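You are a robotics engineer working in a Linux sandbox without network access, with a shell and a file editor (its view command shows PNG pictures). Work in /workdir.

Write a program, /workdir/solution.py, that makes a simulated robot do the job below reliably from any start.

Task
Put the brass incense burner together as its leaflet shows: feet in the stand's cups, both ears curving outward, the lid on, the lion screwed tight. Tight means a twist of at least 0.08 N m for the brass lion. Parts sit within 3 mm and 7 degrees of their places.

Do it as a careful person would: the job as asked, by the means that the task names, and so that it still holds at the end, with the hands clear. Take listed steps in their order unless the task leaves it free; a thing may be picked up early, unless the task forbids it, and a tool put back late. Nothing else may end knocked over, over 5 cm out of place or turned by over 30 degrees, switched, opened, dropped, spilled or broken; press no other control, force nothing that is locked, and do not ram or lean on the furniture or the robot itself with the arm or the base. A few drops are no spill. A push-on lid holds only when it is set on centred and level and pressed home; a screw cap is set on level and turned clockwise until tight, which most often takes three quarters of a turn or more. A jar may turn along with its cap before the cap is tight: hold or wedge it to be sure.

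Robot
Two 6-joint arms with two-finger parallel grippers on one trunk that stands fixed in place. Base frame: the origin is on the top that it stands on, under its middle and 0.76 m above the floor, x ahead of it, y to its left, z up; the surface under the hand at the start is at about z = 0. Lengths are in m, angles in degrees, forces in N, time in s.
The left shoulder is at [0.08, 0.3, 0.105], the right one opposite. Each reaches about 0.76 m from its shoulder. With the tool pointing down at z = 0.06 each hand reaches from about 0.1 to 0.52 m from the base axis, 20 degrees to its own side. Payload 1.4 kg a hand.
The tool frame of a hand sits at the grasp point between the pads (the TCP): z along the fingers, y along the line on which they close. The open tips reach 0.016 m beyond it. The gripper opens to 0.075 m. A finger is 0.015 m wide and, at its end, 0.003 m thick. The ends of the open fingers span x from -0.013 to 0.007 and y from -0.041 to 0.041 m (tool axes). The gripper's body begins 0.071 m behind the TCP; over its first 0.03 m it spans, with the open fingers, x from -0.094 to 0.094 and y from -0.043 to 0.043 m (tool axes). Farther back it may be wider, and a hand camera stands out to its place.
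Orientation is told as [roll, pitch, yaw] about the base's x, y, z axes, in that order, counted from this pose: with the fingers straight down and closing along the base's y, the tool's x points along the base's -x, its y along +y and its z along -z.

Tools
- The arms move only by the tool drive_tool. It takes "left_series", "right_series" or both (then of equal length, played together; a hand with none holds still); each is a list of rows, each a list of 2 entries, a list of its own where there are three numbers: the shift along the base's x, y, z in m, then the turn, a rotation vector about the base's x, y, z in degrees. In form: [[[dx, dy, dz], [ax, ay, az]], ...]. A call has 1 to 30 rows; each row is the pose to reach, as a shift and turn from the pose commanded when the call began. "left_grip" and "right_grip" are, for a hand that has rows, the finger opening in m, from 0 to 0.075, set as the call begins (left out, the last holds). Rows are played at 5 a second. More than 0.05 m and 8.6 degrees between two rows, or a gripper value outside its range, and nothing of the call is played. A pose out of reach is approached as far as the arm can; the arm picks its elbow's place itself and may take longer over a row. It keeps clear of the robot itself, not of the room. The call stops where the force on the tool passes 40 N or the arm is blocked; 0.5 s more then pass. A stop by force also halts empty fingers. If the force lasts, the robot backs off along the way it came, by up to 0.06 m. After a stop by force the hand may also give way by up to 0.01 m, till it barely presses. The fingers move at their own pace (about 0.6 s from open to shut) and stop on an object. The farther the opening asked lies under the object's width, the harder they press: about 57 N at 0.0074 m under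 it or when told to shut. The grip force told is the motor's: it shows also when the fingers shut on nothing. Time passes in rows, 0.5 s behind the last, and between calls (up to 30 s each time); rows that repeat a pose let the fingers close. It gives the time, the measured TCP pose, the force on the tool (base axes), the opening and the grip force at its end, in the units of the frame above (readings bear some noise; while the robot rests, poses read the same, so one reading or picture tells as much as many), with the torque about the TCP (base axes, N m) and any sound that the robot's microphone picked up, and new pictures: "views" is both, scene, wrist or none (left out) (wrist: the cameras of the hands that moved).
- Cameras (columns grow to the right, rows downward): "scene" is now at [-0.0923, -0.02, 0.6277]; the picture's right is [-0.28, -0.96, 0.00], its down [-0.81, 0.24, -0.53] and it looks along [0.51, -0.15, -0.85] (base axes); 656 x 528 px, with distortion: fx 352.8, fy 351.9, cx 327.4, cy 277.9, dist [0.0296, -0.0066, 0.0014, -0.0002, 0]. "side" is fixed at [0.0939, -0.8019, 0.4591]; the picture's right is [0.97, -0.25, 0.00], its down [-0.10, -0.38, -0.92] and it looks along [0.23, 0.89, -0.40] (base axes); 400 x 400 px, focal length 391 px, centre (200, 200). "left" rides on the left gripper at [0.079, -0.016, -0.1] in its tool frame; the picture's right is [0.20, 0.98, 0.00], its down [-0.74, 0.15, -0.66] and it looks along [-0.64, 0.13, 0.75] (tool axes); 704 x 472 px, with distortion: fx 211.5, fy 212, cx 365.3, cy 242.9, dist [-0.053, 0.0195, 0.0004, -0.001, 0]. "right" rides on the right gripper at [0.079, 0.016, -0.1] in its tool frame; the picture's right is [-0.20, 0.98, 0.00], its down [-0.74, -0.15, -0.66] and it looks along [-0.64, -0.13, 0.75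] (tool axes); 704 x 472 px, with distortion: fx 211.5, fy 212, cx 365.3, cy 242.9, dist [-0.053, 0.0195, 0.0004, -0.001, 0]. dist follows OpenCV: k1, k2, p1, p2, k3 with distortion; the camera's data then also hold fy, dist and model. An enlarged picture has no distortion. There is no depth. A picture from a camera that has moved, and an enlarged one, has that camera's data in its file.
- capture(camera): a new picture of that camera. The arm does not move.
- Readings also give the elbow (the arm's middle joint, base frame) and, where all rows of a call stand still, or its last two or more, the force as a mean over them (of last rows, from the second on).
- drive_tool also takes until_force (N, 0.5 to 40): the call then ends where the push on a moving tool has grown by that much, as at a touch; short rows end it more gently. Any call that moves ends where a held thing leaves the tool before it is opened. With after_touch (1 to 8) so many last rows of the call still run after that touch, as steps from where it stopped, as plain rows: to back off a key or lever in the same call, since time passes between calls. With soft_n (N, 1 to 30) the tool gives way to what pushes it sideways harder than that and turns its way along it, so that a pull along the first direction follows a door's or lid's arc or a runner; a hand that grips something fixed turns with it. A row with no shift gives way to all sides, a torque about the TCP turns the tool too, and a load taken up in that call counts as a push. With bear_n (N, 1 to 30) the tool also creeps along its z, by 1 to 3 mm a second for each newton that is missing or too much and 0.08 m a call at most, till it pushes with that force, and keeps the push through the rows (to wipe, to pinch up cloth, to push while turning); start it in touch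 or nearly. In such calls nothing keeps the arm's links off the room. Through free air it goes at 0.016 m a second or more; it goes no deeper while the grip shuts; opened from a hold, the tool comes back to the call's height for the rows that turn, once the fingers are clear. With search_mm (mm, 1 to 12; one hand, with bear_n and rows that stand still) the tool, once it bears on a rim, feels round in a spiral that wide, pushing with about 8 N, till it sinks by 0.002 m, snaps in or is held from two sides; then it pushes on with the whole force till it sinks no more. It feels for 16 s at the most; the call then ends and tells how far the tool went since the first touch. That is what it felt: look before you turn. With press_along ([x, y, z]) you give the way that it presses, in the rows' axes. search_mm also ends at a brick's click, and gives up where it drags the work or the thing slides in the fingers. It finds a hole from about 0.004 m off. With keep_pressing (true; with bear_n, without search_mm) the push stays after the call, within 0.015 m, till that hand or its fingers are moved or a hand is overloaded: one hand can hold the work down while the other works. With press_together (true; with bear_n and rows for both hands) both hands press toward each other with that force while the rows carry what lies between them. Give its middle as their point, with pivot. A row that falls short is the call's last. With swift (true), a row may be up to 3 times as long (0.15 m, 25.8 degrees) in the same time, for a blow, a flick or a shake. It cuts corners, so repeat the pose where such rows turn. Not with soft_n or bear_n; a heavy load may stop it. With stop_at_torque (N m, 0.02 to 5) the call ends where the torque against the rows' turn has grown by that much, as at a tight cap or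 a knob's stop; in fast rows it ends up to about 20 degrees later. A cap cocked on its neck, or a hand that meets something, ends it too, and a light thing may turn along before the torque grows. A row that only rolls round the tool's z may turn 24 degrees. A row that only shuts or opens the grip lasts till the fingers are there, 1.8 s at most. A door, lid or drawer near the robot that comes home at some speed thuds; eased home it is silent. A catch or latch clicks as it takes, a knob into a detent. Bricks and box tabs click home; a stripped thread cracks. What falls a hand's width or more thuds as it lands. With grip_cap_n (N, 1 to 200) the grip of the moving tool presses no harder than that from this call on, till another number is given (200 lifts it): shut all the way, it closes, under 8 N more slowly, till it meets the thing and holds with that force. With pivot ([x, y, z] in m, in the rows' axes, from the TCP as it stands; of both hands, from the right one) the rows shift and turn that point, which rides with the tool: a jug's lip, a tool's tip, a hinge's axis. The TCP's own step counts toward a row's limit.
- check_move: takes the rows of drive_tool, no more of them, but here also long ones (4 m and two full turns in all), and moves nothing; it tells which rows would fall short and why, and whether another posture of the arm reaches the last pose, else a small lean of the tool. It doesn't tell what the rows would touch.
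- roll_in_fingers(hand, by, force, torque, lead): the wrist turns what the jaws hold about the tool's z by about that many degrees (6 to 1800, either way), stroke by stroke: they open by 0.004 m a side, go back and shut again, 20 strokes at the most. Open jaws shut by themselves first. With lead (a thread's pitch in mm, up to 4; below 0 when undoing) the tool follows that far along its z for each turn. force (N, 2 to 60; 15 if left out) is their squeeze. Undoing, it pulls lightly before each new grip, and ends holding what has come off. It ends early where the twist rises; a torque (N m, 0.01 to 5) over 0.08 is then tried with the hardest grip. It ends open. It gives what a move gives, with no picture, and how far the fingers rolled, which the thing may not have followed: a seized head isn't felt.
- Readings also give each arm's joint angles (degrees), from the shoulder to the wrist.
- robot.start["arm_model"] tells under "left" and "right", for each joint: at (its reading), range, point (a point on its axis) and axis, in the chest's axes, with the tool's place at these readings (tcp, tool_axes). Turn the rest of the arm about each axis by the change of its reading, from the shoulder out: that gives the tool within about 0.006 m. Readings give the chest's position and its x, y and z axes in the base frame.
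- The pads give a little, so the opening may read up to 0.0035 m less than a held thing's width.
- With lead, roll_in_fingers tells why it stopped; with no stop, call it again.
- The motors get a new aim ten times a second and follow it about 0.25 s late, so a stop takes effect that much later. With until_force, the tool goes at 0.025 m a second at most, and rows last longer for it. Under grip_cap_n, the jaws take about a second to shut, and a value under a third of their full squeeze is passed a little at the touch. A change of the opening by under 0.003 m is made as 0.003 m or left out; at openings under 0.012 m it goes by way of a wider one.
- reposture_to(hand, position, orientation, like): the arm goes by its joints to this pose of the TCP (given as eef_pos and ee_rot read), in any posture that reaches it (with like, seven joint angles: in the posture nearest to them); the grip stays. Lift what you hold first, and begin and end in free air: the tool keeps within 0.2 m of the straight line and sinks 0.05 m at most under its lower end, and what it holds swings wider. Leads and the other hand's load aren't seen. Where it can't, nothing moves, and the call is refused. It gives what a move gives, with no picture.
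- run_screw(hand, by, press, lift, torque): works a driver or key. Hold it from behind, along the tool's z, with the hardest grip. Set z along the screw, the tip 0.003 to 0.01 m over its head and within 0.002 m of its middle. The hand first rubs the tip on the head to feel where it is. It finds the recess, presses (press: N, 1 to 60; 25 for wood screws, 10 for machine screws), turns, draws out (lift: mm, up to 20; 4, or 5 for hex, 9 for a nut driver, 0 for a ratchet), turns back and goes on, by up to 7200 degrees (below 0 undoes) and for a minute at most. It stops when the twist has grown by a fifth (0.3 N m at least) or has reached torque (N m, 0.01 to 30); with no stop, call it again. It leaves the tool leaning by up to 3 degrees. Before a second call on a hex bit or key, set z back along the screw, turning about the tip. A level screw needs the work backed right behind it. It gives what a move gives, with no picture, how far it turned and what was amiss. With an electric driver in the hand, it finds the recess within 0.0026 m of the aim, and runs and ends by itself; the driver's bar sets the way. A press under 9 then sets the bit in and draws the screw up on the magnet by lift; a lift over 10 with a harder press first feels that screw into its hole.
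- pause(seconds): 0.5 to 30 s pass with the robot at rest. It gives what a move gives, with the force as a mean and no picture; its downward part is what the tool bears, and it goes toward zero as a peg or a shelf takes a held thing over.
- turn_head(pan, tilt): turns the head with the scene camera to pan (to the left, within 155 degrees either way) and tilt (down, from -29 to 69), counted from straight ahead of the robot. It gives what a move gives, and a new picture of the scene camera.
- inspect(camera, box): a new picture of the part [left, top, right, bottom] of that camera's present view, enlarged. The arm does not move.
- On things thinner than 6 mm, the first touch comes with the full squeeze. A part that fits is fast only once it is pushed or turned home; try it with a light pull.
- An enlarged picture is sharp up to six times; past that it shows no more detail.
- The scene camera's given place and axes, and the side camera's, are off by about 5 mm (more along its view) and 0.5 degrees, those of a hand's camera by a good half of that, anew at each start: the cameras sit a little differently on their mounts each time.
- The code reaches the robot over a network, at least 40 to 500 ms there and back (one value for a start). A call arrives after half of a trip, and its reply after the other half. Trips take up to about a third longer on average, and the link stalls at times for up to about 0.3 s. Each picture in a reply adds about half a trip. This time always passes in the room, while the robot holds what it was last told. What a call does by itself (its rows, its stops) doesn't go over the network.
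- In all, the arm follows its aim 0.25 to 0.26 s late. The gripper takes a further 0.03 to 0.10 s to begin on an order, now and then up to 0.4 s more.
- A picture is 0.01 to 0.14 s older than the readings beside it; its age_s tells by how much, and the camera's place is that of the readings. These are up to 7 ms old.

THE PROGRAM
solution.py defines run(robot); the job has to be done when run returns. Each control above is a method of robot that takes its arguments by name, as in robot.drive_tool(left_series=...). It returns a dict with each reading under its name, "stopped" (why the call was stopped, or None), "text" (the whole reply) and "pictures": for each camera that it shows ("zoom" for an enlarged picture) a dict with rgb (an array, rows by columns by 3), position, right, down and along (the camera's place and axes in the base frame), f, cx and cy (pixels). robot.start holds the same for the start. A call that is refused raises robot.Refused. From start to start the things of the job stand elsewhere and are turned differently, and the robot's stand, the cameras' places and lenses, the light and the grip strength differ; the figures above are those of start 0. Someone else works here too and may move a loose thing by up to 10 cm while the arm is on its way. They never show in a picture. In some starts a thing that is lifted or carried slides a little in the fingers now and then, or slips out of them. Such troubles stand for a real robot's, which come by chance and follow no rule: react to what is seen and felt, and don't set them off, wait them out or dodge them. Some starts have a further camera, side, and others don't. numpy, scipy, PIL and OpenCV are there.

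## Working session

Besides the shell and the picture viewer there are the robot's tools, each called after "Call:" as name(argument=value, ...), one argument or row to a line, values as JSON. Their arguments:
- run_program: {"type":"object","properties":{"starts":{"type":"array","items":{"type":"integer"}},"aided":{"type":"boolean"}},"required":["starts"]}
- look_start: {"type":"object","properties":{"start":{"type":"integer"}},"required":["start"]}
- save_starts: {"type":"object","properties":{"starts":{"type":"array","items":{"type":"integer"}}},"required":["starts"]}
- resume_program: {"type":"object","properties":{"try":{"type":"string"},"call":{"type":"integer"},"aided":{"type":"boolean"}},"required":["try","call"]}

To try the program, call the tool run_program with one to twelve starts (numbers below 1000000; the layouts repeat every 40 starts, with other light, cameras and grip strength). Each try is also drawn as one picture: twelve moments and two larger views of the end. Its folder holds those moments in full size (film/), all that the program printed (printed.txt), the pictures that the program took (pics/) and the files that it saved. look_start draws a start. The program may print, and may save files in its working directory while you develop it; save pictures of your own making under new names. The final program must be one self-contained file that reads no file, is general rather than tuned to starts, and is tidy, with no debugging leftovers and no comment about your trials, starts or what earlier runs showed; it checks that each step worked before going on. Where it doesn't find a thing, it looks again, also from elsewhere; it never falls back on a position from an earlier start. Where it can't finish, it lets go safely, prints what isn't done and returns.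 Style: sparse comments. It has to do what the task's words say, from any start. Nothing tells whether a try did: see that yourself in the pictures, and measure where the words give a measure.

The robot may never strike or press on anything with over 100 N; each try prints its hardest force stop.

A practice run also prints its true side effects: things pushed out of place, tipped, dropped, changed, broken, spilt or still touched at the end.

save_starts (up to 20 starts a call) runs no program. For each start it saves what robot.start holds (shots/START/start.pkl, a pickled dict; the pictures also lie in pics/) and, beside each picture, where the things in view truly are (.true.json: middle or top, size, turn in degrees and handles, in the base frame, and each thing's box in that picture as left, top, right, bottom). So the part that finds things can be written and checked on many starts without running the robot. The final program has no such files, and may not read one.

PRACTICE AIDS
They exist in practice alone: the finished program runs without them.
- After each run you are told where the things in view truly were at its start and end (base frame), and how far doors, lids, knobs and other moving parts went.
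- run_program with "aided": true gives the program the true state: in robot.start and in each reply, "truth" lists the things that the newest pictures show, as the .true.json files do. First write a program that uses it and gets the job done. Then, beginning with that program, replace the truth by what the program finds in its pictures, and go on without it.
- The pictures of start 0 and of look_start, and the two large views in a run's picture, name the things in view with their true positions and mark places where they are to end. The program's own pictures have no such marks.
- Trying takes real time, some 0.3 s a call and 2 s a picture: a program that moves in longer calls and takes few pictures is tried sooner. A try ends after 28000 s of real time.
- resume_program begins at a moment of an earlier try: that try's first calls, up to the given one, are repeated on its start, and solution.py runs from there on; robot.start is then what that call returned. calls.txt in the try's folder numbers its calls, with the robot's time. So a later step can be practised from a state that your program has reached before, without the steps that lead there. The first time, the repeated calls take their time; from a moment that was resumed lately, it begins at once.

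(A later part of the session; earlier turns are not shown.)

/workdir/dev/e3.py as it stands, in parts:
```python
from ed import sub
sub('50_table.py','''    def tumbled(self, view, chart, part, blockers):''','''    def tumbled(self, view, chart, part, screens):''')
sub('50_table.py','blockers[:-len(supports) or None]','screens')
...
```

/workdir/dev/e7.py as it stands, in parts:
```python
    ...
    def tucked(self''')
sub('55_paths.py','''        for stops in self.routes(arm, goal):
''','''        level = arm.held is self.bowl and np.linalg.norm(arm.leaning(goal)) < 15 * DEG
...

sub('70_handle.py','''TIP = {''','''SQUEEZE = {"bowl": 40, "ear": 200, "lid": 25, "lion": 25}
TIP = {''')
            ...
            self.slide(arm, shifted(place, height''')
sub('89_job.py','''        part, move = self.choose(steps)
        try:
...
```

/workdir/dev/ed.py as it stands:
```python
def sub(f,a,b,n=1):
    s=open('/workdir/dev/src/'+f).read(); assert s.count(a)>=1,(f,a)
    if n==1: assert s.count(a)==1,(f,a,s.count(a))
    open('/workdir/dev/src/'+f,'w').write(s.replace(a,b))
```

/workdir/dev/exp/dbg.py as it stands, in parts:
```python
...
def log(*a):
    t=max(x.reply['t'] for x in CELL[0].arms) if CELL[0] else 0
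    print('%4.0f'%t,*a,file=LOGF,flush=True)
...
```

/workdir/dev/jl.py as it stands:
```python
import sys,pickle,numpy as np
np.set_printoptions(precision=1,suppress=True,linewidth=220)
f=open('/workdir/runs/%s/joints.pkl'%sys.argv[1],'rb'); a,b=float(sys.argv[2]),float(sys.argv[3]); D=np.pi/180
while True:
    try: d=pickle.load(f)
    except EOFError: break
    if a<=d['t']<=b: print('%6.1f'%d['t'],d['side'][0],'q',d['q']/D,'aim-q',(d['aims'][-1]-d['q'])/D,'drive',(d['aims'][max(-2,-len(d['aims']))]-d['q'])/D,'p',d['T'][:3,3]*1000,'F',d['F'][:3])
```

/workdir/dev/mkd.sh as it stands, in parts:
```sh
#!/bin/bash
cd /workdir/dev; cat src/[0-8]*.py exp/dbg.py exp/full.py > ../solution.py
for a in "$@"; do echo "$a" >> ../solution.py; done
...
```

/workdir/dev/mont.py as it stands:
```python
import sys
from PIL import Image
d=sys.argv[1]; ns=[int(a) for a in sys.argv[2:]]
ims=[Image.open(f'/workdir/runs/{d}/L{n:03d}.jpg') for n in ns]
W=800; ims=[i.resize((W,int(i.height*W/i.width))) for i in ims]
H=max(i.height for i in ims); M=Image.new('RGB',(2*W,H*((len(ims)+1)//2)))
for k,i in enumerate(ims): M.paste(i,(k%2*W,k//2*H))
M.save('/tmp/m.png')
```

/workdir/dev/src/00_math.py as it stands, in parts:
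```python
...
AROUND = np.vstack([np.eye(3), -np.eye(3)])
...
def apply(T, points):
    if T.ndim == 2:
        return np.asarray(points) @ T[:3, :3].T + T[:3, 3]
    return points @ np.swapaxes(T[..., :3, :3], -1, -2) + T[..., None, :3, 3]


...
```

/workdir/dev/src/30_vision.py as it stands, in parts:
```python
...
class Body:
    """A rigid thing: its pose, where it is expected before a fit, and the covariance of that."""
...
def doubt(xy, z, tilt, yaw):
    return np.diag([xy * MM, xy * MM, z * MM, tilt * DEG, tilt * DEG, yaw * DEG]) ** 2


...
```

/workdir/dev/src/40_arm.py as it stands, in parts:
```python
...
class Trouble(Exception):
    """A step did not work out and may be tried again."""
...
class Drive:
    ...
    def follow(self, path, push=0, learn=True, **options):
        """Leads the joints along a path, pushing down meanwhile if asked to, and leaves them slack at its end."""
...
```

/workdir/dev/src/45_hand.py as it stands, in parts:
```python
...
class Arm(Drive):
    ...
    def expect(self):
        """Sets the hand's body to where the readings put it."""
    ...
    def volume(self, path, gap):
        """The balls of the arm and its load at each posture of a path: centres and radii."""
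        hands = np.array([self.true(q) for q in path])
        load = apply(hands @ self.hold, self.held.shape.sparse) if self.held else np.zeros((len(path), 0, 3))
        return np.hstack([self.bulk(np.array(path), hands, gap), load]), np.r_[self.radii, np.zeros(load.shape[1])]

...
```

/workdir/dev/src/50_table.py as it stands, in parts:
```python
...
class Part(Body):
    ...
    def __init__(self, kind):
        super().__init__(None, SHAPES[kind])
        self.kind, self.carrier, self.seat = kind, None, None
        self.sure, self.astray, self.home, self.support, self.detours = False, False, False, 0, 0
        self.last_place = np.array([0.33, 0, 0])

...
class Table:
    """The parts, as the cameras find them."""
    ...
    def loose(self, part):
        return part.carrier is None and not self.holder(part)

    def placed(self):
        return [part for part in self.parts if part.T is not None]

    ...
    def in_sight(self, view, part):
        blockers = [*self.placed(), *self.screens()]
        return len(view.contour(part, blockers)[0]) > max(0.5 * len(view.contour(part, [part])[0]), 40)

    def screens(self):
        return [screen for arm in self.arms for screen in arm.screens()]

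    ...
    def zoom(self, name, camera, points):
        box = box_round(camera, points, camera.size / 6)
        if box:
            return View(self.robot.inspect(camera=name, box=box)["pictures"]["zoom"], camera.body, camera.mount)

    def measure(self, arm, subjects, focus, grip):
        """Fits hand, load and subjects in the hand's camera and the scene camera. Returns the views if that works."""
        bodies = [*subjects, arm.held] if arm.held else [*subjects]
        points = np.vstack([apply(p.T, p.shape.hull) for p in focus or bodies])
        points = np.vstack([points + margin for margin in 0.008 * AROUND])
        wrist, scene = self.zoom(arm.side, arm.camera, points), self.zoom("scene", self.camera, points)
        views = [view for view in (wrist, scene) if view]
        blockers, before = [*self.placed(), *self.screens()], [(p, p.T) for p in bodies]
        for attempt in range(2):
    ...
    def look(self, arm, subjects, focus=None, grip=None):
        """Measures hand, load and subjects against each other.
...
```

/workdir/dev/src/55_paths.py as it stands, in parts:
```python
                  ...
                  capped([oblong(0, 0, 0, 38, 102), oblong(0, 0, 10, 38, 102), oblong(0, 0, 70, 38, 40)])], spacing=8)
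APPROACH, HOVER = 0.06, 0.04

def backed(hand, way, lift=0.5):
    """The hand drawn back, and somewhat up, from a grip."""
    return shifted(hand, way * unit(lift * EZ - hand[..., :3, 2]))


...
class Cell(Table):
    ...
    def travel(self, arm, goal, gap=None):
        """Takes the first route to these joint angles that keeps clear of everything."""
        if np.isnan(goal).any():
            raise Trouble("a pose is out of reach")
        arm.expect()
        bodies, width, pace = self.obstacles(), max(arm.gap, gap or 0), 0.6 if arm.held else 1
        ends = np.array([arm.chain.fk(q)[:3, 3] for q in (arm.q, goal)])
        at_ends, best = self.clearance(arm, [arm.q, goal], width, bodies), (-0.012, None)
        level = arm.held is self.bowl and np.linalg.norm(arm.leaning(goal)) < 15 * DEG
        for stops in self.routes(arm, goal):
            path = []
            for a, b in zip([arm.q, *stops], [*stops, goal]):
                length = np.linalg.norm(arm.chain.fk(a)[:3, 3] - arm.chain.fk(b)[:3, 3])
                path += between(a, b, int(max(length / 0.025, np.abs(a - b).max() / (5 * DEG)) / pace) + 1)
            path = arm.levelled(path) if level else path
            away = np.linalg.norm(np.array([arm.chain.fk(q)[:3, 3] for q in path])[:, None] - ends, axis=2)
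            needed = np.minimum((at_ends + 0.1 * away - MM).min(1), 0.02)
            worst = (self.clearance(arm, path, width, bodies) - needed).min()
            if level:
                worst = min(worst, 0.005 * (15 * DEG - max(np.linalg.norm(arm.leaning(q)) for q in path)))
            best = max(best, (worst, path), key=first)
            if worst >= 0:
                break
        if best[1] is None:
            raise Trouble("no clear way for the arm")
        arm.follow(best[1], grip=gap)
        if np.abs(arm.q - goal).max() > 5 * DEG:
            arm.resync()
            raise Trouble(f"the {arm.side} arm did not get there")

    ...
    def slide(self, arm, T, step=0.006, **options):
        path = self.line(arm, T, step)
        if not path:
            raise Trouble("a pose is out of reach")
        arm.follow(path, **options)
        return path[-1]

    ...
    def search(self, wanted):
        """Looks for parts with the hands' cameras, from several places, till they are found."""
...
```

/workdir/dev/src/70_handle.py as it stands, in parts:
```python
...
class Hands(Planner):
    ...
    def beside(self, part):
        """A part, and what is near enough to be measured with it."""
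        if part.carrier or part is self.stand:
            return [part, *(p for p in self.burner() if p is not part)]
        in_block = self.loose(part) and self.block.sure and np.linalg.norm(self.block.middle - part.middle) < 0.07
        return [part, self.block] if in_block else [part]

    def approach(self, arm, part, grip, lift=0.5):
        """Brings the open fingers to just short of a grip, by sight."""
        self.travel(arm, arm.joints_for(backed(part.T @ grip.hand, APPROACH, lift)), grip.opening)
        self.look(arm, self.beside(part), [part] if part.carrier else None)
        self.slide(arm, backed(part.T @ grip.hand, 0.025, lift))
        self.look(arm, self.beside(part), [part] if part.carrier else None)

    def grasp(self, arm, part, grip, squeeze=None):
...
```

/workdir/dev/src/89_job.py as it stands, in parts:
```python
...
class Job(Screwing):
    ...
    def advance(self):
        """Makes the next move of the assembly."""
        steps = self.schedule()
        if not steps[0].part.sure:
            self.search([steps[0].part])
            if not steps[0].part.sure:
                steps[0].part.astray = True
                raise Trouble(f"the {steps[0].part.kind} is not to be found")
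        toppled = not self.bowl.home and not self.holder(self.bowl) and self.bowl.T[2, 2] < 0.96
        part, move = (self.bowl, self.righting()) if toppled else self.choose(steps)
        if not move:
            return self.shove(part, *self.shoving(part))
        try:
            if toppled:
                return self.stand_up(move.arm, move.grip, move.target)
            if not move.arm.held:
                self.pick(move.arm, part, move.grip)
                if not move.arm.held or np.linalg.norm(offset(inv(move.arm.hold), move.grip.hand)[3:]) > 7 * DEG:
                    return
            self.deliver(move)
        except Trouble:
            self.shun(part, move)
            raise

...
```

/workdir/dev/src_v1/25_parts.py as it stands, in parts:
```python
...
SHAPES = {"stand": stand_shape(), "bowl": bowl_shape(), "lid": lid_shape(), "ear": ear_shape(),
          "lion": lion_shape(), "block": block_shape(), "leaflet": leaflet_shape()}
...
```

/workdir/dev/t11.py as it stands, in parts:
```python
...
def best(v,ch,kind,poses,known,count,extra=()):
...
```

```bash
cd /workdir/dev && awk '$1>=55 && $1<=144' ../runs/039_start46/log.txt | cut -c1-150 | grep "look"; python3 jl.py 039_start46 57 144 | cut -c1-60,130-230; ls ../runs/039_start46/film; cat -n ../runs/039_start46/calls.txt | sed -n '26,57p' | awk '{printf "%s:%s:%s ",$2,$3,substr($5,1,3)}'; python3 mont.py 039_start46 5 6 7 8
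```

```text
  94  look 5 r ok x1 lion:0.72/0.69 hand [ 0.9  0.2 -0.5 -0.2  0.1 -0.1] subj [ 0.2  0.1 -0.4 -0.5] 0.1s
  98  look 6 r ok x1 lion:0.71/0.77 hand [0.6 1.  0.  0.1 0.1 0. ] subj [ 0.   0.   0.  -0.2] 0.2s
 116  look 7 r ok x1 lion:0.70/0.71 hand [ 0.1 -0.4  0.  -0.1  0.1  0.1] subj [ 2.1 -5.7 37.6 -0.5] hold [-1.1 -0.  -1.7 -3.9  0.5  0.9] 0.1s
 121  look 8 r ok x1 lion:0.68/-1.00 hand [ 0. -0.  0. -0. -0.  0.] subj [-57.8 -32.3  -0.5  48.8] hold [ 0.   0.  -0.1 -0.4 -0.1  0. ] 0.2s
 126  look 9 r ok x1 lion:0.67/-1.00 hand [ 0.  0.  0.  0. -0.  0.] subj [ -2.    1.2 -26.3   0.1] hold [ 0.   0.  -0.  -0.3  0.1  0.1] 0.2s
  93.5 r q [ 57.    5.8 105.1  65.1  93.5  16.8] aim-q [-0.305.8 -70.4  93.4] F [-0.8  1.5  6.7]
  97.9 r q [ 55.6   6.5 114.4  51.3  89.9  15.7] aim-q [-0.408.7 -60.7  49.5] F [-2.8  1.   0.7]
 102.1 r q [ 55.3   8.  117.9  46.1  90.7  15.3] aim-q [-0.612.5 -62.9  27.4] F [-3.3  0.5  0.5]
 103.9 r q [ 55.3   8.2 117.8  46.5  91.8  15.7] aim-q [-0.414.2 -65.4  26.7] F [-1.2  1.7  2.1]
 105.8 r q [ 55.3   8.3 117.8  46.6  91.7  15.5] aim-q [-0.413.9 -65.9  26.5] F [-2.8 -0.2  2. ]
 107.6 r q [ 55.3   8.5 117.7  46.8  91.9  15.6] aim-q [-0.413.8 -66.4  26.4] F [-2.5  0.1  0.9]
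 109.5 r q [ 55.3   8.9 117.6  47.4  92.   15.3] aim-q [-0.412.3 -69.2  24.5] F [-1.6  0.1  0.3]
 112.5 r q [ 55.3   8.9 117.7  47.4  92.5  15.3] aim-q [-0.413.9 -70.1  24.4] F [-0.6  0.9  1.3]
 116.3 r q [ 54.7   6.6 111.6  56.8  92.5  14.7] aim-q [-0.114.7 -74.6  61.1] F [ 1.   2.4 -0.9]
 121.4 r q [ 71.   -9.4 127.5  54.   92.7 -17.9] aim-q [ 0.2149.2 -106.2   60. ] F [ 0.6 -0.7 -1.4]
 125.6 r q [ 71.7  -7.2 132.   47.5  92.8 -17.4] aim-q [ 0.1147.  -104.7   33.5] F [ 1.   1.7 -0.8]
 128.8 r q [ 72.   -7.3 133.9  44.8  92.7 -17.4] aim-q [ 0.1145.8 -103.8   26.1] F [-0.4 -0.4 -1.8]
 131.0 r q [ 72.2  -7.3 134.3  44.3  92.8 -17.1] aim-q [ 0. 145.3 -103.8   24.6] F [-0.2 -0.4  2.2]
 132.3 r q [ 72.1  -7.4 134.3  44.4  92.8 -17.2] aim-q [ 0.1145.5 -104.1   24.8] F [ 0.1  0.8 -0.1]
 133.7 r q [ 72.1  -7.4 134.3  44.4  92.8 -17.2] aim-q [ 0.1145.6 -104.1   24.8] F [ 0.2  0.5 -0.6]
 137.5 r q [ 72.2 -11.8 123.6  60.4  93.1 -17.1] aim-q [ 0.1143.9 -109.9   85.6] F [-0.1  0.   0. ]
00_0s.png
01_40s.png
02_94s.png
03_132s.png
04_209s.png
05_329s.png
06_411s.png
07_573s.png
08_789s.png
09_1036s.png
10_1155s.png
11_1313s.png
26:93.5:dri 27:93.9:ins 28:94.4:ins 29:97.9:dri 30:98.2:ins 31:98.7:ins 32:102.1:dri 33:103.9:dri 34:105.8:dri 35:107.6:dri 36:109.5:dri 37:112.5:dri 38:116.3:dri 39:116.7:ins 40:117.2:ins 41:121.4:dri 42:121.7:ins 43:122.3:ins 44:125.6:dri 45:126.0:ins 46:126.5:ins 47:128.8:dri 48:131.0:dri 49:132.3:dri 50:133.7:dri 51:137.5:dri 52:144.4:dri 53:144.8:ins 54:145.3:ins 55:145.7:ins 56:146.2:ins 57:159.8:dri 
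```

View /tmp/m.png

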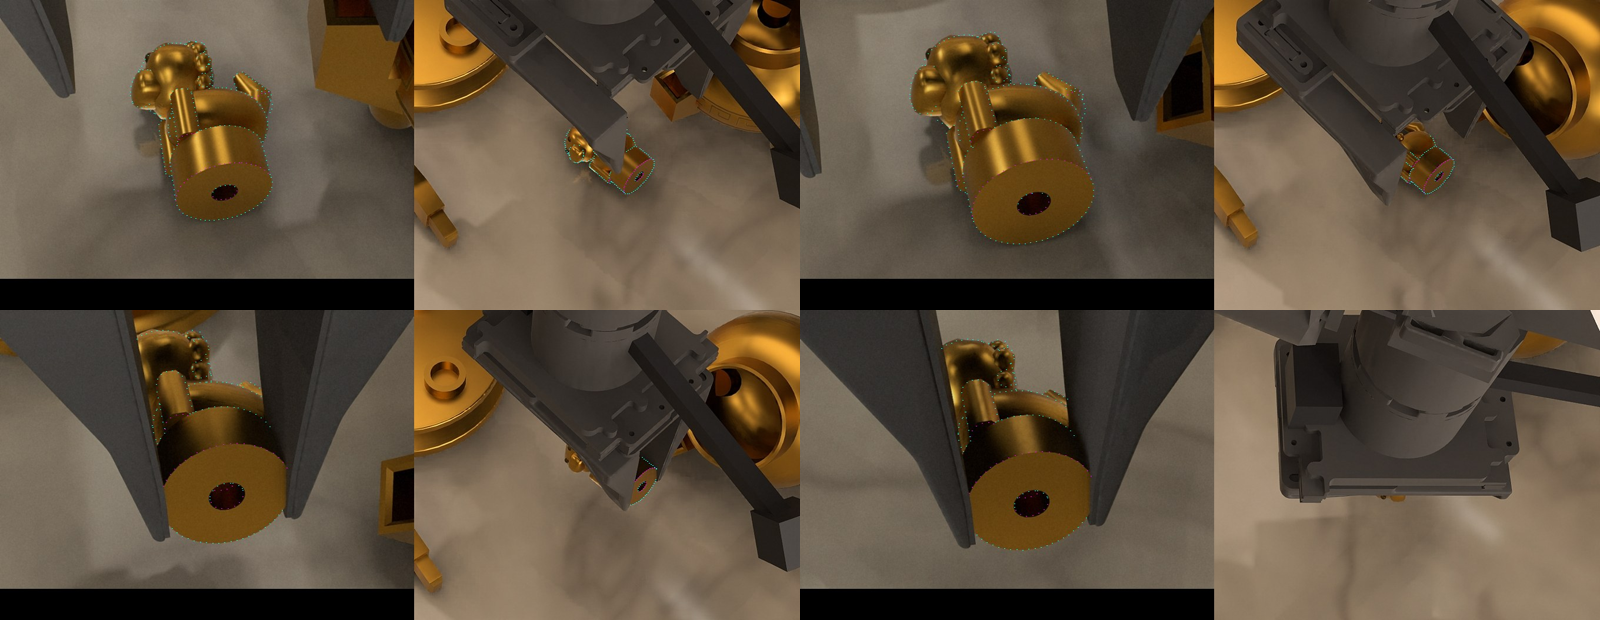

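```bash
cd /workdir/dev && cat src/35_pictures.py; sed -n '/^def fit/,/^def aim/p' src/30_vision.py; sed -n '/    def contour/,/^def /p' src/30_vision.py | head -50
```

```text
def box_round(view, points, least=0):
    """The part of a camera's own picture that shows these points, or None."""
    local = apply(inv(view.T), points)
    local = local[(local[:, 2] > 0.01) & (np.linalg.norm(local[:, :2], axis=1) < 2.2 * local[:, 2])]
    if not len(local):
        return None
    lens = np.zeros(5) if view.lens is None else np.array(view.lens, float)
    pixels = cv2.projectPoints(local, np.zeros(3), np.zeros(3), view.matrix, lens)[0][:, 0]
    middle, half = (pixels.max(0) + pixels.min(0)) / 2, np.maximum(np.ptp(pixels, axis=0), least) / 2
    low, high = np.maximum(middle - half, 0).astype(int), np.minimum(middle + half, view.size).astype(int)
    return [*low.tolist(), *high.tolist()] if (high - low).min() > 20 else None


def mosaic(robot, camera, box, size):
    """One sharp picture of a large part of a camera's view, pieced together from enlargements."""
    low, high = np.array(box[:2]), np.array(box[2:])
    counts = np.ceil((high - low) / (size / 2.6)).astype(int)
    tiles = []
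    for index in itertools.product(*map(range, counts)):
        corners = low + (high - low) * (np.array([index, index]) + [[0], [1]]) / counts + [[-6], [6]]
        part = np.clip(corners, 0, size).astype(int).ravel().tolist()
        tiles.append(robot.inspect(camera=camera, box=part)["pictures"]["zoom"])
    f = np.mean([tile["f"] for tile in tiles])
    starts = np.array([[-tile["cx"], -tile["cy"]] for tile in tiles]) * [[f / tile["f"]] for tile in tiles]
    ends = starts + [np.array(tile["rgb"].shape[1::-1]) * f / tile["f"] for tile in tiles]
    centre = -starts.min(0)
    canvas = np.zeros((*(ends.max(0) + centre).astype(int)[::-1], 3), np.uint8)
    for tile, start in zip(tiles, starts + centre):
        scale = f / tile["f"]
        warp = np.c_[np.eye(2) * scale, start + 4.5 * scale - 0.5]
        cv2.warpAffine(np.asarray(tile["rgb"])[4:-4, 4:-4], warp, canvas.shape[1::-1], canvas, cv2.INTER_LINEAR,
                       cv2.BORDER_TRANSPARENT)
    return {**tiles[0], "rgb": canvas, "f": f, "fy": f, "cx": centre[0], "cy": centre[1]}
def fit(views, bodies, free, blockers=(), spans=(5, 2.5, 1.2, 1.2), links=()):
    """Moves the free bodies till the meshes lie on the pictures' edges. Returns each body's support per view.

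    A link (body, carrier, relative pose, doubt) keeps a body near its place on another."""
    blockers = [*bodies, *(b for b in blockers if b not in bodies)]
    for span in spans:
        matches = [m for m in (Match(v, b, blockers, span) for v in views for b in bodies) if m.valid]
        jacobians = [m.jacobian(free) for m in matches]
        firm = block_diag(*(np.linalg.inv(body.doubt) for body in free))
        wanted = firm @ np.concatenate([offset(body.expected, body.T) for body in free])
        for body, carrier, relative, slack in links:
            rows = np.zeros((6, 6 * len(free)))
            i, j = 6 * free.index(body), 6 * free.index(carrier)
            rows[:, i:i + 6], rows[:, j:j + 6] = np.eye(6), -lever(body.T[:3, 3] - carrier.T[:3, 3])
            weighted = rows.T @ np.linalg.inv(slack)
            firm, wanted = firm + weighted @ rows, wanted + weighted @ offset(carrier.T @ relative, body.T)
        step = np.zeros(6 * len(free))
        for width in np.geomspace(0.6, 0.15, 14):
            A, b = firm.copy(), wanted.copy()
            for match, J in zip(matches, jacobians):
                goal, weight = match.targets(J @ step, width)
                A += (J.T * weight) @ J
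                b += J.T @ (weight * goal)
            step = np.linalg.solve(A, b)
        for k, body in enumerate(free):
            body.T = nudge(body.T, step[6 * k:6 * k + 6])
    left = np.linalg.inv(firm + 0.3 * (A - firm))
    for k, body in enumerate(free):
        body.doubt_left = left[6 * k:6 * k + 6, 6 * k:6 * k + 6]
    return {(v, b): m.support() for v in views for b in bodies for m in [Match(v, b, blockers, 1)] if m.valid}


def aim(view, bodies, blockers, degrees):
    def contour(self, body, blockers, count=260):
        """Visible outline and crease points of a body: places, picture normals, outline flags, sources."""
        shape, eye = body.shape, apply(inv(body.T), self.T[:3, 3])
        ray = unit(shape.edges.mean(1) - eye)
        facing = (shape.sides * ray[:, None]).sum(2) < 0
        outline = facing[:, 0] != facing[:, 1]
        index = np.flatnonzero(outline | (shape.sharp & facing[:, 0]))
        normal = np.cross(shape.edges[index, 1] - shape.edges[index, 0], ray[index])
        length = np.cumsum(np.linalg.norm(normal, axis=1))
        step = np.interp((np.arange(2 * count) + 0.5) * length[-1] / (2 * count),
                         np.r_[0, length], np.arange(len(index) + 1))
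        index, normal, share = index[step.astype(int)], unit(normal[step.astype(int)]), step[:, None] % 1
        outward = unit(shape.sides[index].sum(1))
        normal *= np.where((normal * outward).sum(1) < 0, -1, 1)[:, None]
        local = shape.edges[index, 0] * (1 - share) + shape.edges[index, 1] * share
        points = apply(body.T, local)
        keep = np.flatnonzero(self.inside(self.project(points), 4))
        lifted = local + 0.15 * MM * np.where(outline[index, None], normal, outward)
        keep = keep[~self.hidden(apply(body.T, lifted[keep]), blockers)]
        across = unit((normal[keep] @ body.T[:3, :3].T @ self.T[:3, :3])[:, :2])
        return points[keep], across, outline[index[keep]], (index[keep], share[keep])

    def edges_near(self, pixels, across, outline, span, tone):
        """The four likeliest edges on each point's normal: offsets in pixels and strengths."""
        scale = max(1, int(round(span / 9)))
        reach = int(np.ceil(span / scale)) + 4
        steps = np.arange(-reach, reach + 1) * scale
        line = pixels[:, None] + steps[:, None] * across[:, None]
        along = across[:, None, ::-1] * [1, -1] * 1.5 * scale
        colour = sum(cv2.remap(self.smooth(scale), (line + k * along).astype(np.float32), None,
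                               cv2.INTER_LINEAR, borderMode=cv2.BORDER_REPLICATE) for k in (-1, 0, 1)) / 3
        slope = np.linalg.norm(np.gradient(colour, axis=1), axis=2)
        suits = likeness(colour, tone)

        def at(values, k):
            return values[:, 3 + k:values.shape[1] - 3 + k]

        before, here, after = at(slope, -1), at(slope, 0), at(slope, 1)
        ridge = np.maximum(here - np.minimum(at(slope, -3), at(slope, 3)) - 0.7, 0)
        strength = ridge / (ridge + 0.04 * (at(colour.max(2), 0) + 40))
        inner, outer = at(suits, -2), at(suits, 2)
        strength *= np.where(outline[:, None], 0.45 * inner + 0.55 * np.maximum(inner - outer, 0),
                             0.45 * np.minimum(inner, outer))
        strength *= (here > before) & (here >= after)
        place = steps[3:-3] + scale * np.clip(
            0.5 * (after - before) / np.maximum(2 * here - before - after, 1e-6), -0.5, 0.5)
        best = np.argsort(-strength, 1)[:, :4]
        return np.take_along_axis(place, best, 1), np.take_along_axis(strength, best, 1)
```

```bash
cd /workdir/dev && python3 - <<'E'
from ed import sub
sub('50_table.py','''        self.sure, self.astray, self.home, self.support, self.detours = False, False, False, 0, 0
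''','''        self.sure, self.astray, self.home = False, False, False
        self.support, self.detours, self.alarms = 0, 0, 0
''')
sub('50_table.py','''    def measure(self, arm, subjects, focus, grip):''','''    def glance(self, arm):
        """Checks that none of the loose things in sight has left its place."""
        for each in self.arms:
            each.expect()
        things = [part for part in self.placed() if part.sure and self.loose(part) and part.alarms < 3]
        if not things:
            return
        points = np.vstack([apply(part.T, part.shape.hull) + margin for part in things for margin in 0.008 * AROUND])
        views = [self.zoom(arm.side, arm.camera, points), self.zoom("scene", self.camera, points)]
        for part in things:
            blockers, supports = [p for p in self.placed() if p is not part] + self.screens(), []
            for view in (view for view in views if view and self.in_sight(view, part)):
                twin = Body(part.T, part.shape, doubt(6, 3, 2, 4))
                supports += fit([view], [twin], [twin], blockers, (7, 3, 1.5)).values()
            if max(supports, default=1) < 0.22:
                part.sure, part.alarms = False, part.alarms + 1
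                raise Trouble(f"the {part.kind} has been moved")

    def measure(self, arm, subjects, focus, grip):''')
sub('55_paths.py','''        arm.follow(best[1], grip=gap)
        if np.abs''','''        path = best[1]
        centres, radii = arm.volume(path, width)
        overhead = np.flatnonzero((centres[..., 2] - radii).min(1) > OVERHEAD).max(initial=-1) + 1
        if overhead:
            arm.follow(path[:overhead], grip=gap)
        if path[overhead:]:
            self.glance(arm)
            arm.follow(path[overhead:], grip=gap)
        if np.abs''')
sub('55_paths.py','APPROACH, HOVER = 0.06, 0.04','APPROACH, HOVER, OVERHEAD = 0.06, 0.04, 0.12')
sub('55_paths.py','"""Takes the first route to these joint angles that keeps clear of everything."""','"""Takes the first clear route to these joint angles, and looks round before it goes down among the things."""')
sub('70_handle.py','''        self.look(arm, self.beside(part), [part] if part.carrier else None)
        self.slide(arm, backed(part.T @ grip.hand, 0.025, lift))''','''        self.look(arm, self.beside(part), [part] if part.carrier else None)
        if self.loose(part):
            self.glance(arm)
        self.slide(arm, backed(part.T @ grip.hand, 0.025, lift))''')
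sub('89_job.py','''        if not steps[0].part.sure:
            self.search([steps[0].part])
            if not steps[0].part.sure:
                steps[0].part.astray = True
                raise Trouble(f"the {steps[0].part.kind} is not to be found")
''','''        due = steps[0].part
        if not due.sure:
            if due.astray or due.T is None:
                self.search([due])
            if not due.sure:
                due.astray = True
                raise Trouble(f"the {due.kind} is not to be found")
''')
s=open('exp/full.py').read()
s=s.replace("NCK=[0]\n","""NCK=[0]
_glance=Table.glance
def glance(self,arm):
    global fit
    f0=fit; S=[]
    def f(views,bodies,*a,**k):
        r=f0(views,bodies,*a,**k); S.append('%s%s%.2f'%(next(n for n in SHAPES if SHAPES[n] is bodies[0].shape)[:3],'W' if views[0].body is arm.hand else 'S',max(r.values(),default=-1))); return r
    fit=f; t0=time.process_time()
    try: _glance(self,arm)
    finally: fit=f0; log('  glance',arm.side[0],*S,'%.1fs'%(time.process_time()-t0))
Table.glance=glance
""",1)
open('exp/full.py','w').write(s)
E
./mkd.sh ATTEMPTS=12
```

```text
built
```

Call:
run_program(
  starts=[46,47,49,53,54,55,65,66,67,68,69,58],
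  aided=true,
)

```text
start 46: the program ran to its end; ended at 1147 s after 548 calls; force stops 0; side effects: none; picture: runs/042_start46/film.png
truly, at the start (base frame, m): burner stand middle [0.323, 0.04, 0.017], turned -47.0 degrees; burner bowl middle [0.344, -0.179, 0.052], turned -56.0 degrees; burner lid middle [0.288, 0.196, 0.025], turned 55.0 degrees; burner ear middle [0.203, 0.052, 0.012], turned 125.0 degrees; burner ear middle [0.462, -0.107, 0.053], turned 37.0 degrees; brass lion middle [0.232, -0.069, 0.01], turned -27.0 degrees; burner leaflet middle [0.524, 0.185, 0.133], turned -45.0 degrees; wooden ear block middle [0.429, -0.088, 0.014], turned -53.0 degrees; sweets box leaflet middle [0.637, 0.397, 0.133], turned 135.0 degrees; dining chair middle [0.526, -0.242, -0.342], turned -132.0 degrees
truly, at the end (base frame, m): burner stand middle [0.323, 0.04, 0.017], turned -47.0 degrees; burner bowl middle [0.324, 0.041, 0.078], turned 72.0 degrees; burner lid middle [0.324, 0.041, 0.148], turned -55.0 degrees; burner ear middle [0.302, -0.028, 0.128], turned -108.0 degrees; burner ear middle [0.345, 0.11, 0.128], turned 72.0 degrees; brass lion middle [0.322, 0.041, 0.189], turned 91.0 degrees
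The burner is assembled.

start 47: the program ran to its end; ended at 1012 s after 522 calls; force stops 0; side effects: none; picture: runs/042_start47/film.png
truly, at the start (base frame, m): burner stand middle [0.347, -0.005, 0.017], turned -41.0 degrees; burner bowl middle [0.353, -0.262, 0.052], turned -42.0 degrees; burner lid middle [0.257, 0.103, 0.025], turned -105.0 degrees; burner ear middle [0.471, -0.135, 0.053], turned 70.0 degrees; burner ear middle [0.179, -0.004, 0.012], turned -54.0 degrees; brass lion middle [0.219, -0.089, 0.01], turned -31.0 degrees; wooden ear block middle [0.499, -0.161, 0.014], turned -20.0 degrees; burner leaflet middle [0.522, 0.112, 0.133], turned -45.0 degrees; sweets box leaflet middle [0.637, 0.326, 0.133], turned 135.0 degrees; dining chair middle [0.526, -0.313, -0.342], turned -132.0 degrees
truly, at the end (base frame, m): burner stand middle [0.347, -0.005, 0.017], turned -42.0 degrees; burner bowl middle [0.347, -0.005, 0.078], turned 77.0 degrees; burner lid middle [0.346, -0.005, 0.148], turned 115.0 degrees; burner ear middle [0.363, 0.065, 0.128], turned 77.0 degrees; burner ear middle [0.331, -0.076, 0.128], turned -103.0 degrees; brass lion middle [0.344, -0.005, 0.189], turned 91.0 degrees; fish sauce bottle cap middle [-0.12, -0.163, 0.264], turned 155.0 degrees; fish sauce bottle middle [-0.12, -0.163, 0.134], turned 155.0 degrees
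The burner is assembled.

start 49: the program ran to its end; ended at 1084 s after 553 calls; force stops 0; side effects: none; picture: runs/042_start49/film.png
truly, at the start (base frame, m): burner stand middle [0.137, -0.039, 0.017], turned 79.0 degrees; burner bowl middle [0.246, -0.286, 0.052], turned -53.0 degrees; burner lid middle [0.393, -0.052, 0.025], turned 71.0 degrees; burner ear middle [0.298, -0.067, 0.012], turned 14.0 degrees; burner ear middle [0.412, -0.277, 0.053], turned 5.0 degrees; brass lion middle [0.39, 0.054, 0.01], turned 35.0 degrees; wooden ear block middle [0.394, -0.243, 0.014], turned -85.0 degrees; burner leaflet middle [0.549, -0.14, 0.133], turned -90.0 degrees
truly, at the end (base frame, m): burner stand middle [0.137, -0.039, 0.017], turned 79.0 degrees; burner bowl middle [0.138, -0.039, 0.078], turned 78.0 degrees; burner lid middle [0.137, -0.04, 0.148], turned -115.0 degrees; burner ear middle [0.123, -0.11, 0.128], turned -102.0 degrees; burner ear middle [0.152, 0.032, 0.128], turned 78.0 degrees; brass lion middle [0.139, -0.039, 0.189], turned -57.0 degrees; wooden ear block middle [0.395, -0.242, 0.014], turned -85.0 degrees; fish sauce bottle cap middle [-0.1, 0.12, 0.264], turned 110.0 degrees
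The burner is assembled.

start 53: the program ran to its end; ended at 1220 s after 566 calls; force stops 0; side effects: none; picture: runs/042_start53/film.png
truly, at the start (base frame, m): burner stand middle [0.332, 0.035, 0.017], turned -45.0 degrees; burner bowl middle [0.349, -0.182, 0.052], turned -41.0 degrees; burner lid middle [0.281, 0.168, 0.025], turned -105.0 degrees; burner ear middle [0.236, -0.012, 0.012], turned -89.0 degrees; burner ear middle [0.487, -0.096, 0.053], turned 59.0 degrees; brass lion middle [0.2, 0.077, 0.01], turned -97.0 degrees; burner leaflet middle [0.522, 0.183, 0.133], turned -45.0 degrees; wooden ear block middle [0.449, -0.092, 0.014], turned -31.0 degrees; sweets box leaflet middle [0.637, 0.397, 0.133], turned 135.0 degrees; dining chair middle [0.526, -0.242, -0.342], turned -132.0 degrees
truly, at the end (base frame, m): burner stand middle [0.332, 0.035, 0.017], turned -45.0 degrees; burner bowl middle [0.333, 0.036, 0.078], turned 74.0 degrees; burner lid middle [0.332, 0.037, 0.148], turned 136.0 degrees; burner ear middle [0.313, -0.034, 0.128], turned -106.0 degrees; burner ear middle [0.352, 0.106, 0.128], turned 74.0 degrees; brass lion middle [0.331, 0.038, 0.189], turned 50.0 degrees
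The burner is assembled.

start 54: the program ran to its end; ended at 1008 s after 532 calls; force stops 0; side effects: none; picture: runs/042_start54/film.png
truly, at the start (base frame, m): burner stand middle [0.208, 0.006, 0.017], turned -135.0 degrees; burner bowl middle [0.341, -0.192, 0.052], turned -29.0 degrees; burner lid middle [0.3, 0.145, 0.025], turned -153.0 degrees; burner ear middle [0.493, -0.003, 0.053], turned 15.0 degrees; burner ear middle [0.512, -0.071, 0.053], turned 15.0 degrees; brass lion middle [0.275, -0.078, 0.023], turned -35.0 degrees; burner leaflet middle [0.522, 0.183, 0.133], turned -45.0 degrees; wooden ear block middle [0.488, -0.041, 0.014], turned -75.0 degrees; sweets box leaflet middle [0.637, 0.397, 0.133], turned 135.0 degrees; dining chair middle [0.526, -0.242, -0.342], turned -132.0 degrees
truly, at the end (base frame, m): burner stand middle [0.208, 0.006, 0.017], turned -135.0 degrees; burner bowl middle [0.208, 0.006, 0.078], turned 104.0 degrees; burner lid middle [0.207, 0.007, 0.148], turned 36.0 degrees; burner ear middle [0.225, -0.064, 0.128], turned -76.0 degrees; burner ear middle [0.19, 0.077, 0.128], turned 104.0 degrees; brass lion middle [0.208, 0.005, 0.189], turned -161.0 degrees
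The burner is assembled.

start 55: the program ran to its end; ended at 1082 s after 560 calls; force stops 0; side effects: none; picture: runs/042_start55/film.png
truly, at the start (base frame, m): burner stand middle [0.319, -0.034, 0.017], turned -46.0 degrees; burner bowl middle [0.398, -0.251, 0.052], turned -55.0 degrees; burner lid middle [0.249, 0.082, 0.025], turned 155.0 degrees; burner ear middle [0.475, -0.137, 0.053], turned 40.0 degrees; burner ear middle [0.52, -0.191, 0.053], turned 40.0 degrees; brass lion middle [0.201, 0.003, 0.01], turned -30.0 degrees; wooden ear block middle [0.486, -0.173, 0.014], turned -50.0 degrees; lotus seed dish middle [0.576, 0.527, 0.023], turned 145.0 degrees; burner leaflet middle [0.487, 0.077, 0.133], turned -45.0 degrees; sweets box leaflet middle [0.602, 0.291, 0.133], turned 135.0 degrees; dining chair middle [0.491, -0.348, -0.342], turned -132.0 degrees; dining chair middle [0.267, 0.568, -0.342], turned 45.0 degrees; sweets box lid middle [0.601, 0.707, 0.041], turned 135.0 degrees
truly, at the end (base frame, m): burner stand middle [0.319, -0.034, 0.017], turned -46.0 degrees; burner bowl middle [0.319, -0.034, 0.078], turned 73.0 degrees; burner lid middle [0.318, -0.033, 0.148], turned 15.0 degrees; burner ear middle [0.298, -0.103, 0.128], turned -107.0 degrees; burner ear middle [0.34, 0.035, 0.128], turned 73.0 degrees; brass lion middle [0.317, -0.032, 0.189], turned 41.0 degrees; fish sauce bottle cap middle [-0.156, -0.198, 0.264], turned 155.0 degrees
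The burner is assembled.

start 65: the program ran to its end; ended at 1055 s after 557 calls; force stops 0; side effects: none; picture: runs/042_start65/film.png
truly, at the start (base frame, m): burner stand middle [0.328, 0.047, 0.017], turned -48.0 degrees; burner bowl middle [0.405, -0.126, 0.052], turned -15.0 degrees; burner lid middle [0.267, 0.184, 0.025], turned 148.0 degrees; burner ear middle [0.223, -0.036, 0.012], turned 147.0 degrees; burner ear middle [0.564, -0.072, 0.053], turned 39.0 degrees; brass lion middle [0.185, -0.125, 0.01], turned -21.0 degrees; burner leaflet middle [0.522, 0.183, 0.133], turned -45.0 degrees; wooden ear block middle [0.53, -0.055, 0.014], turned -51.0 degrees; sweets box leaflet middle [0.637, 0.397, 0.133], turned 135.0 degrees; dining chair middle [0.526, -0.242, -0.342], turned -132.0 degrees
truly, at the end (base frame, m): burner stand middle [0.328, 0.047, 0.017], turned -48.0 degrees; burner bowl middle [0.329, 0.047, 0.078], turned 72.0 degrees; burner lid middle [0.33, 0.047, 0.148], turned 42.0 degrees; burner ear middle [0.307, -0.022, 0.128], turned -108.0 degrees; burner ear middle [0.352, 0.116, 0.128], turned 72.0 degrees; brass lion middle [0.328, 0.047, 0.189], turned 93.0 degrees
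The burner is assembled.

start 66: the program ran to its end; ended at 1541 s after 813 calls; force stops 0; side effects: none; picture: runs/042_start66/film.png
truly, at the start (base frame, m): burner stand middle [0.332, 0.035, 0.017], turned -45.0 degrees; burner bowl middle [0.261, -0.154, 0.052], turned -39.0 degrees; burner lid middle [0.273, 0.173, 0.025], turned -94.0 degrees; burner ear middle [0.379, 0.139, 0.02], turned -158.0 degrees; burner ear middle [0.475, -0.16, 0.053], turned 22.0 degrees; brass lion middle [0.227, -0.024, 0.01], turned 60.0 degrees; wooden ear block middle [0.448, -0.133, 0.014], turned -68.0 degrees; burner leaflet middle [0.523, 0.183, 0.133], turned -45.0 degrees; sweets box leaflet middle [0.637, 0.397, 0.133], turned 135.0 degrees; dining chair middle [0.526, -0.242, -0.342], turned -132.0 degrees
truly, at the end (base frame, m): burner stand middle [0.332, 0.035, 0.017], turned -45.0 degrees; burner bowl middle [0.333, 0.036, 0.078], turned 75.0 degrees; burner lid middle [0.333, 0.037, 0.148], turned 130.0 degrees; burner ear middle [0.314, -0.034, 0.128], turned -105.0 degrees; burner ear middle [0.352, 0.106, 0.128], turned 75.0 degrees; brass lion middle [0.331, 0.037, 0.189], turned 94.0 degrees
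Trying again: the ear does not go into its place
Trying again: the lion does not go into its place
The burner is assembled.

start 67: the program ran to its end; ended at 1714 s after 934 calls; force stops 0; side effects: none; picture: runs/042_start67/film.png
truly, at the start (base frame, m): burner stand middle [0.342, 0.075, 0.017], turned -51.0 degrees; burner bowl middle [0.45, -0.154, 0.052], turned -27.0 degrees; burner lid middle [0.233, 0.16, 0.025], turned -150.0 degrees; burner ear middle [0.493, 0.0, 0.053], turned 55.0 degrees; burner ear middle [0.55, -0.04, 0.053], turned 55.0 degrees; brass lion middle [0.248, -0.061, 0.01], turned -130.0 degrees; burner leaflet middle [0.522, 0.183, 0.133], turned -45.0 degrees; wooden ear block middle [0.513, -0.032, 0.014], turned -35.0 degrees; sweets box leaflet middle [0.637, 0.397, 0.133], turned 135.0 degrees; dining chair middle [0.526, -0.242, -0.342], turned -132.0 degrees
truly, at the end (base frame, m): burner stand middle [0.342, 0.076, 0.017], turned -52.0 degrees; burner bowl middle [0.342, 0.076, 0.078], turned 68.0 degrees; burner lid middle [0.342, 0.077, 0.148], turned 61.0 degrees; burner ear middle [0.369, 0.143, 0.128], turned 68.0 degrees; burner ear middle [0.315, 0.009, 0.128], turned -112.0 degrees; brass lion middle [0.341, 0.075, 0.189], turned 143.0 degrees
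Trying again: stopped in row 28 (right hand): the held thing left the tool; the commanded pose is now the measured one
Trying again: the ear is not to be found
Trying again: the block has been moved
Trying again: the ear is not where it was expected
Trying again: the block has been moved
Trying again: the block has been moved
Trying again: the ear is not where it was expected
Trying again: the ear has swung in the fingers
The burner is assembled.

start 68: the program ran to its end; ended at 1288 s after 646 calls; force stops 0; side effects: none; picture: runs/042_start68/film.png
truly, at the start (base frame, m): burner stand middle [0.297, 0.071, 0.017], turned -45.0 degrees; burner bowl middle [0.27, -0.117, 0.052], turned -66.0 degrees; burner lid middle [0.233, 0.216, 0.025], turned -18.0 degrees; burner ear middle [0.343, 0.178, 0.012], turned -20.0 degrees; burner ear middle [0.212, 0.019, 0.012], turned -140.0 degrees; brass lion middle [0.163, 0.128, 0.01], turned 94.0 degrees; burner leaflet middle [0.487, 0.218, 0.133], turned -45.0 degrees; wooden ear block middle [0.463, 0.004, 0.014], turned -45.0 degrees; sweets box leaflet middle [0.602, 0.432, 0.133], turned 135.0 degrees; dining chair middle [0.491, -0.207, -0.342], turned -132.0 degrees
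truly, at the end (base frame, m): burner stand middle [0.297, 0.071, 0.017], turned -45.0 degrees; burner bowl middle [0.297, 0.07, 0.078], turned -46.0 degrees; burner lid middle [0.297, 0.07, 0.148], turned 167.0 degrees; burner ear middle [0.246, 0.122, 0.128], turned 134.0 degrees; burner ear middle [0.348, 0.018, 0.128], turned -46.0 degrees; brass lion middle [0.298, 0.071, 0.189], turned -29.0 degrees; burner leaflet middle [0.489, 0.219, 0.133], turned -46.0 degrees
Trying again: the lid is not where it was expected
The burner is assembled.

start 69: the program ran to its end; ended at 1125 s after 591 calls; force stops 0; side effects: none; picture: runs/042_start69/film.png
truly, at the start (base frame, m): burner stand middle [0.28, 0.032, 0.017], turned 137.0 degrees; burner bowl middle [0.312, -0.189, 0.052], turned -65.0 degrees; burner lid middle [0.305, 0.172, 0.025], turned -46.0 degrees; burner ear middle [0.34, 0.127, 0.012], turned 62.0 degrees; burner ear middle [0.487, -0.116, 0.053], turned 43.0 degrees; brass lion middle [0.213, -0.072, 0.01], turned 146.0 degrees; burner leaflet middle [0.523, 0.184, 0.133], turned -45.0 degrees; wooden ear block middle [0.452, -0.101, 0.014], turned -47.0 degrees; sweets box leaflet middle [0.637, 0.397, 0.133], turned 135.0 degrees; dining chair middle [0.526, -0.242, -0.342], turned -132.0 degrees
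truly, at the end (base frame, m): burner stand middle [0.28, 0.032, 0.017], turned 137.0 degrees; burner bowl middle [0.28, 0.032, 0.078], turned -104.0 degrees; burner lid middle [0.28, 0.033, 0.148], turned -106.0 degrees; burner ear middle [0.262, -0.038, 0.128], turned -104.0 degrees; burner ear middle [0.298, 0.102, 0.128], turned 76.0 degrees; brass lion middle [0.28, 0.031, 0.189], turned -178.0 degrees
The burner is assembled.

start 58: the program ran to its end; ended at 368 s after 156 calls; force stops 0; side effects: burner ear0 is still touched; picture: runs/042_start58/film.png
truly, at the start (base frame, m): burner stand middle [0.332, -0.035, 0.017], turned -45.0 degrees; burner bowl middle [0.439, -0.228, 0.052], turned -49.0 degrees; burner lid middle [0.297, 0.116, 0.025], turned -58.0 degrees; burner ear middle [0.253, 0.043, 0.02], turned 119.0 degrees; burner ear middle [0.522, -0.14, 0.053], turned 40.0 degrees; brass lion middle [0.134, -0.07, 0.01], turned -106.0 degrees; wooden ear block middle [0.488, -0.123, 0.014], turned -50.0 degrees; burner leaflet middle [0.522, 0.112, 0.133], turned -45.0 degrees; sweets box leaflet middle [0.637, 0.326, 0.133], turned 135.0 degrees; lotus seed dish middle [0.612, 0.562, 0.023], turned 145.0 degrees; dining chair middle [0.526, -0.313, -0.342], turned -132.0 degrees
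truly, at the end (base frame, m): burner stand middle [0.332, -0.035, 0.017], turned -45.0 degrees; burner bowl middle [0.333, -0.036, 0.078], turned 75.0 degrees; burner lid middle [0.297, 0.116, 0.025], turned -58.0 degrees; burner ear middle [0.364, -0.008, 0.277], turned 133.0 degrees; burner ear middle [0.522, -0.14, 0.053], turned 40.0 degrees; brass lion middle [0.134, -0.07, 0.01], turned -106.0 degrees; burner leaflet middle [0.522, 0.112, 0.133], turned -45.0 degrees; wooden ear block middle [0.488, -0.123, 0.014], turned -50.0 degrees; fish sauce bottle cap middle [-0.12, -0.163, 0.264], turned 155.0 degrees; fish sauce bottle middle [-0.12, -0.163, 0.134], turned 155.0 degrees
Trying again: no clear way for the arm
Trying again: no clear way for the arm
Trying again: the ear is not where it was expected
Trying again: no clear way for the arm
Trying again: no clear way for the arm
Trying again: no clear way for the arm
Trying again: no clear way for the arm
Trying again: no clear way for the arm
Trying again: no clear way for the arm
Trying again: no clear way for the arm
Trying again: no clear way for the arm
Trying again: no clear way for the arm
Not done: the ear is not in its place; the ear is not in its place; the lid is not in its place; the lion is not in its place; the lion is not screwed tight
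```

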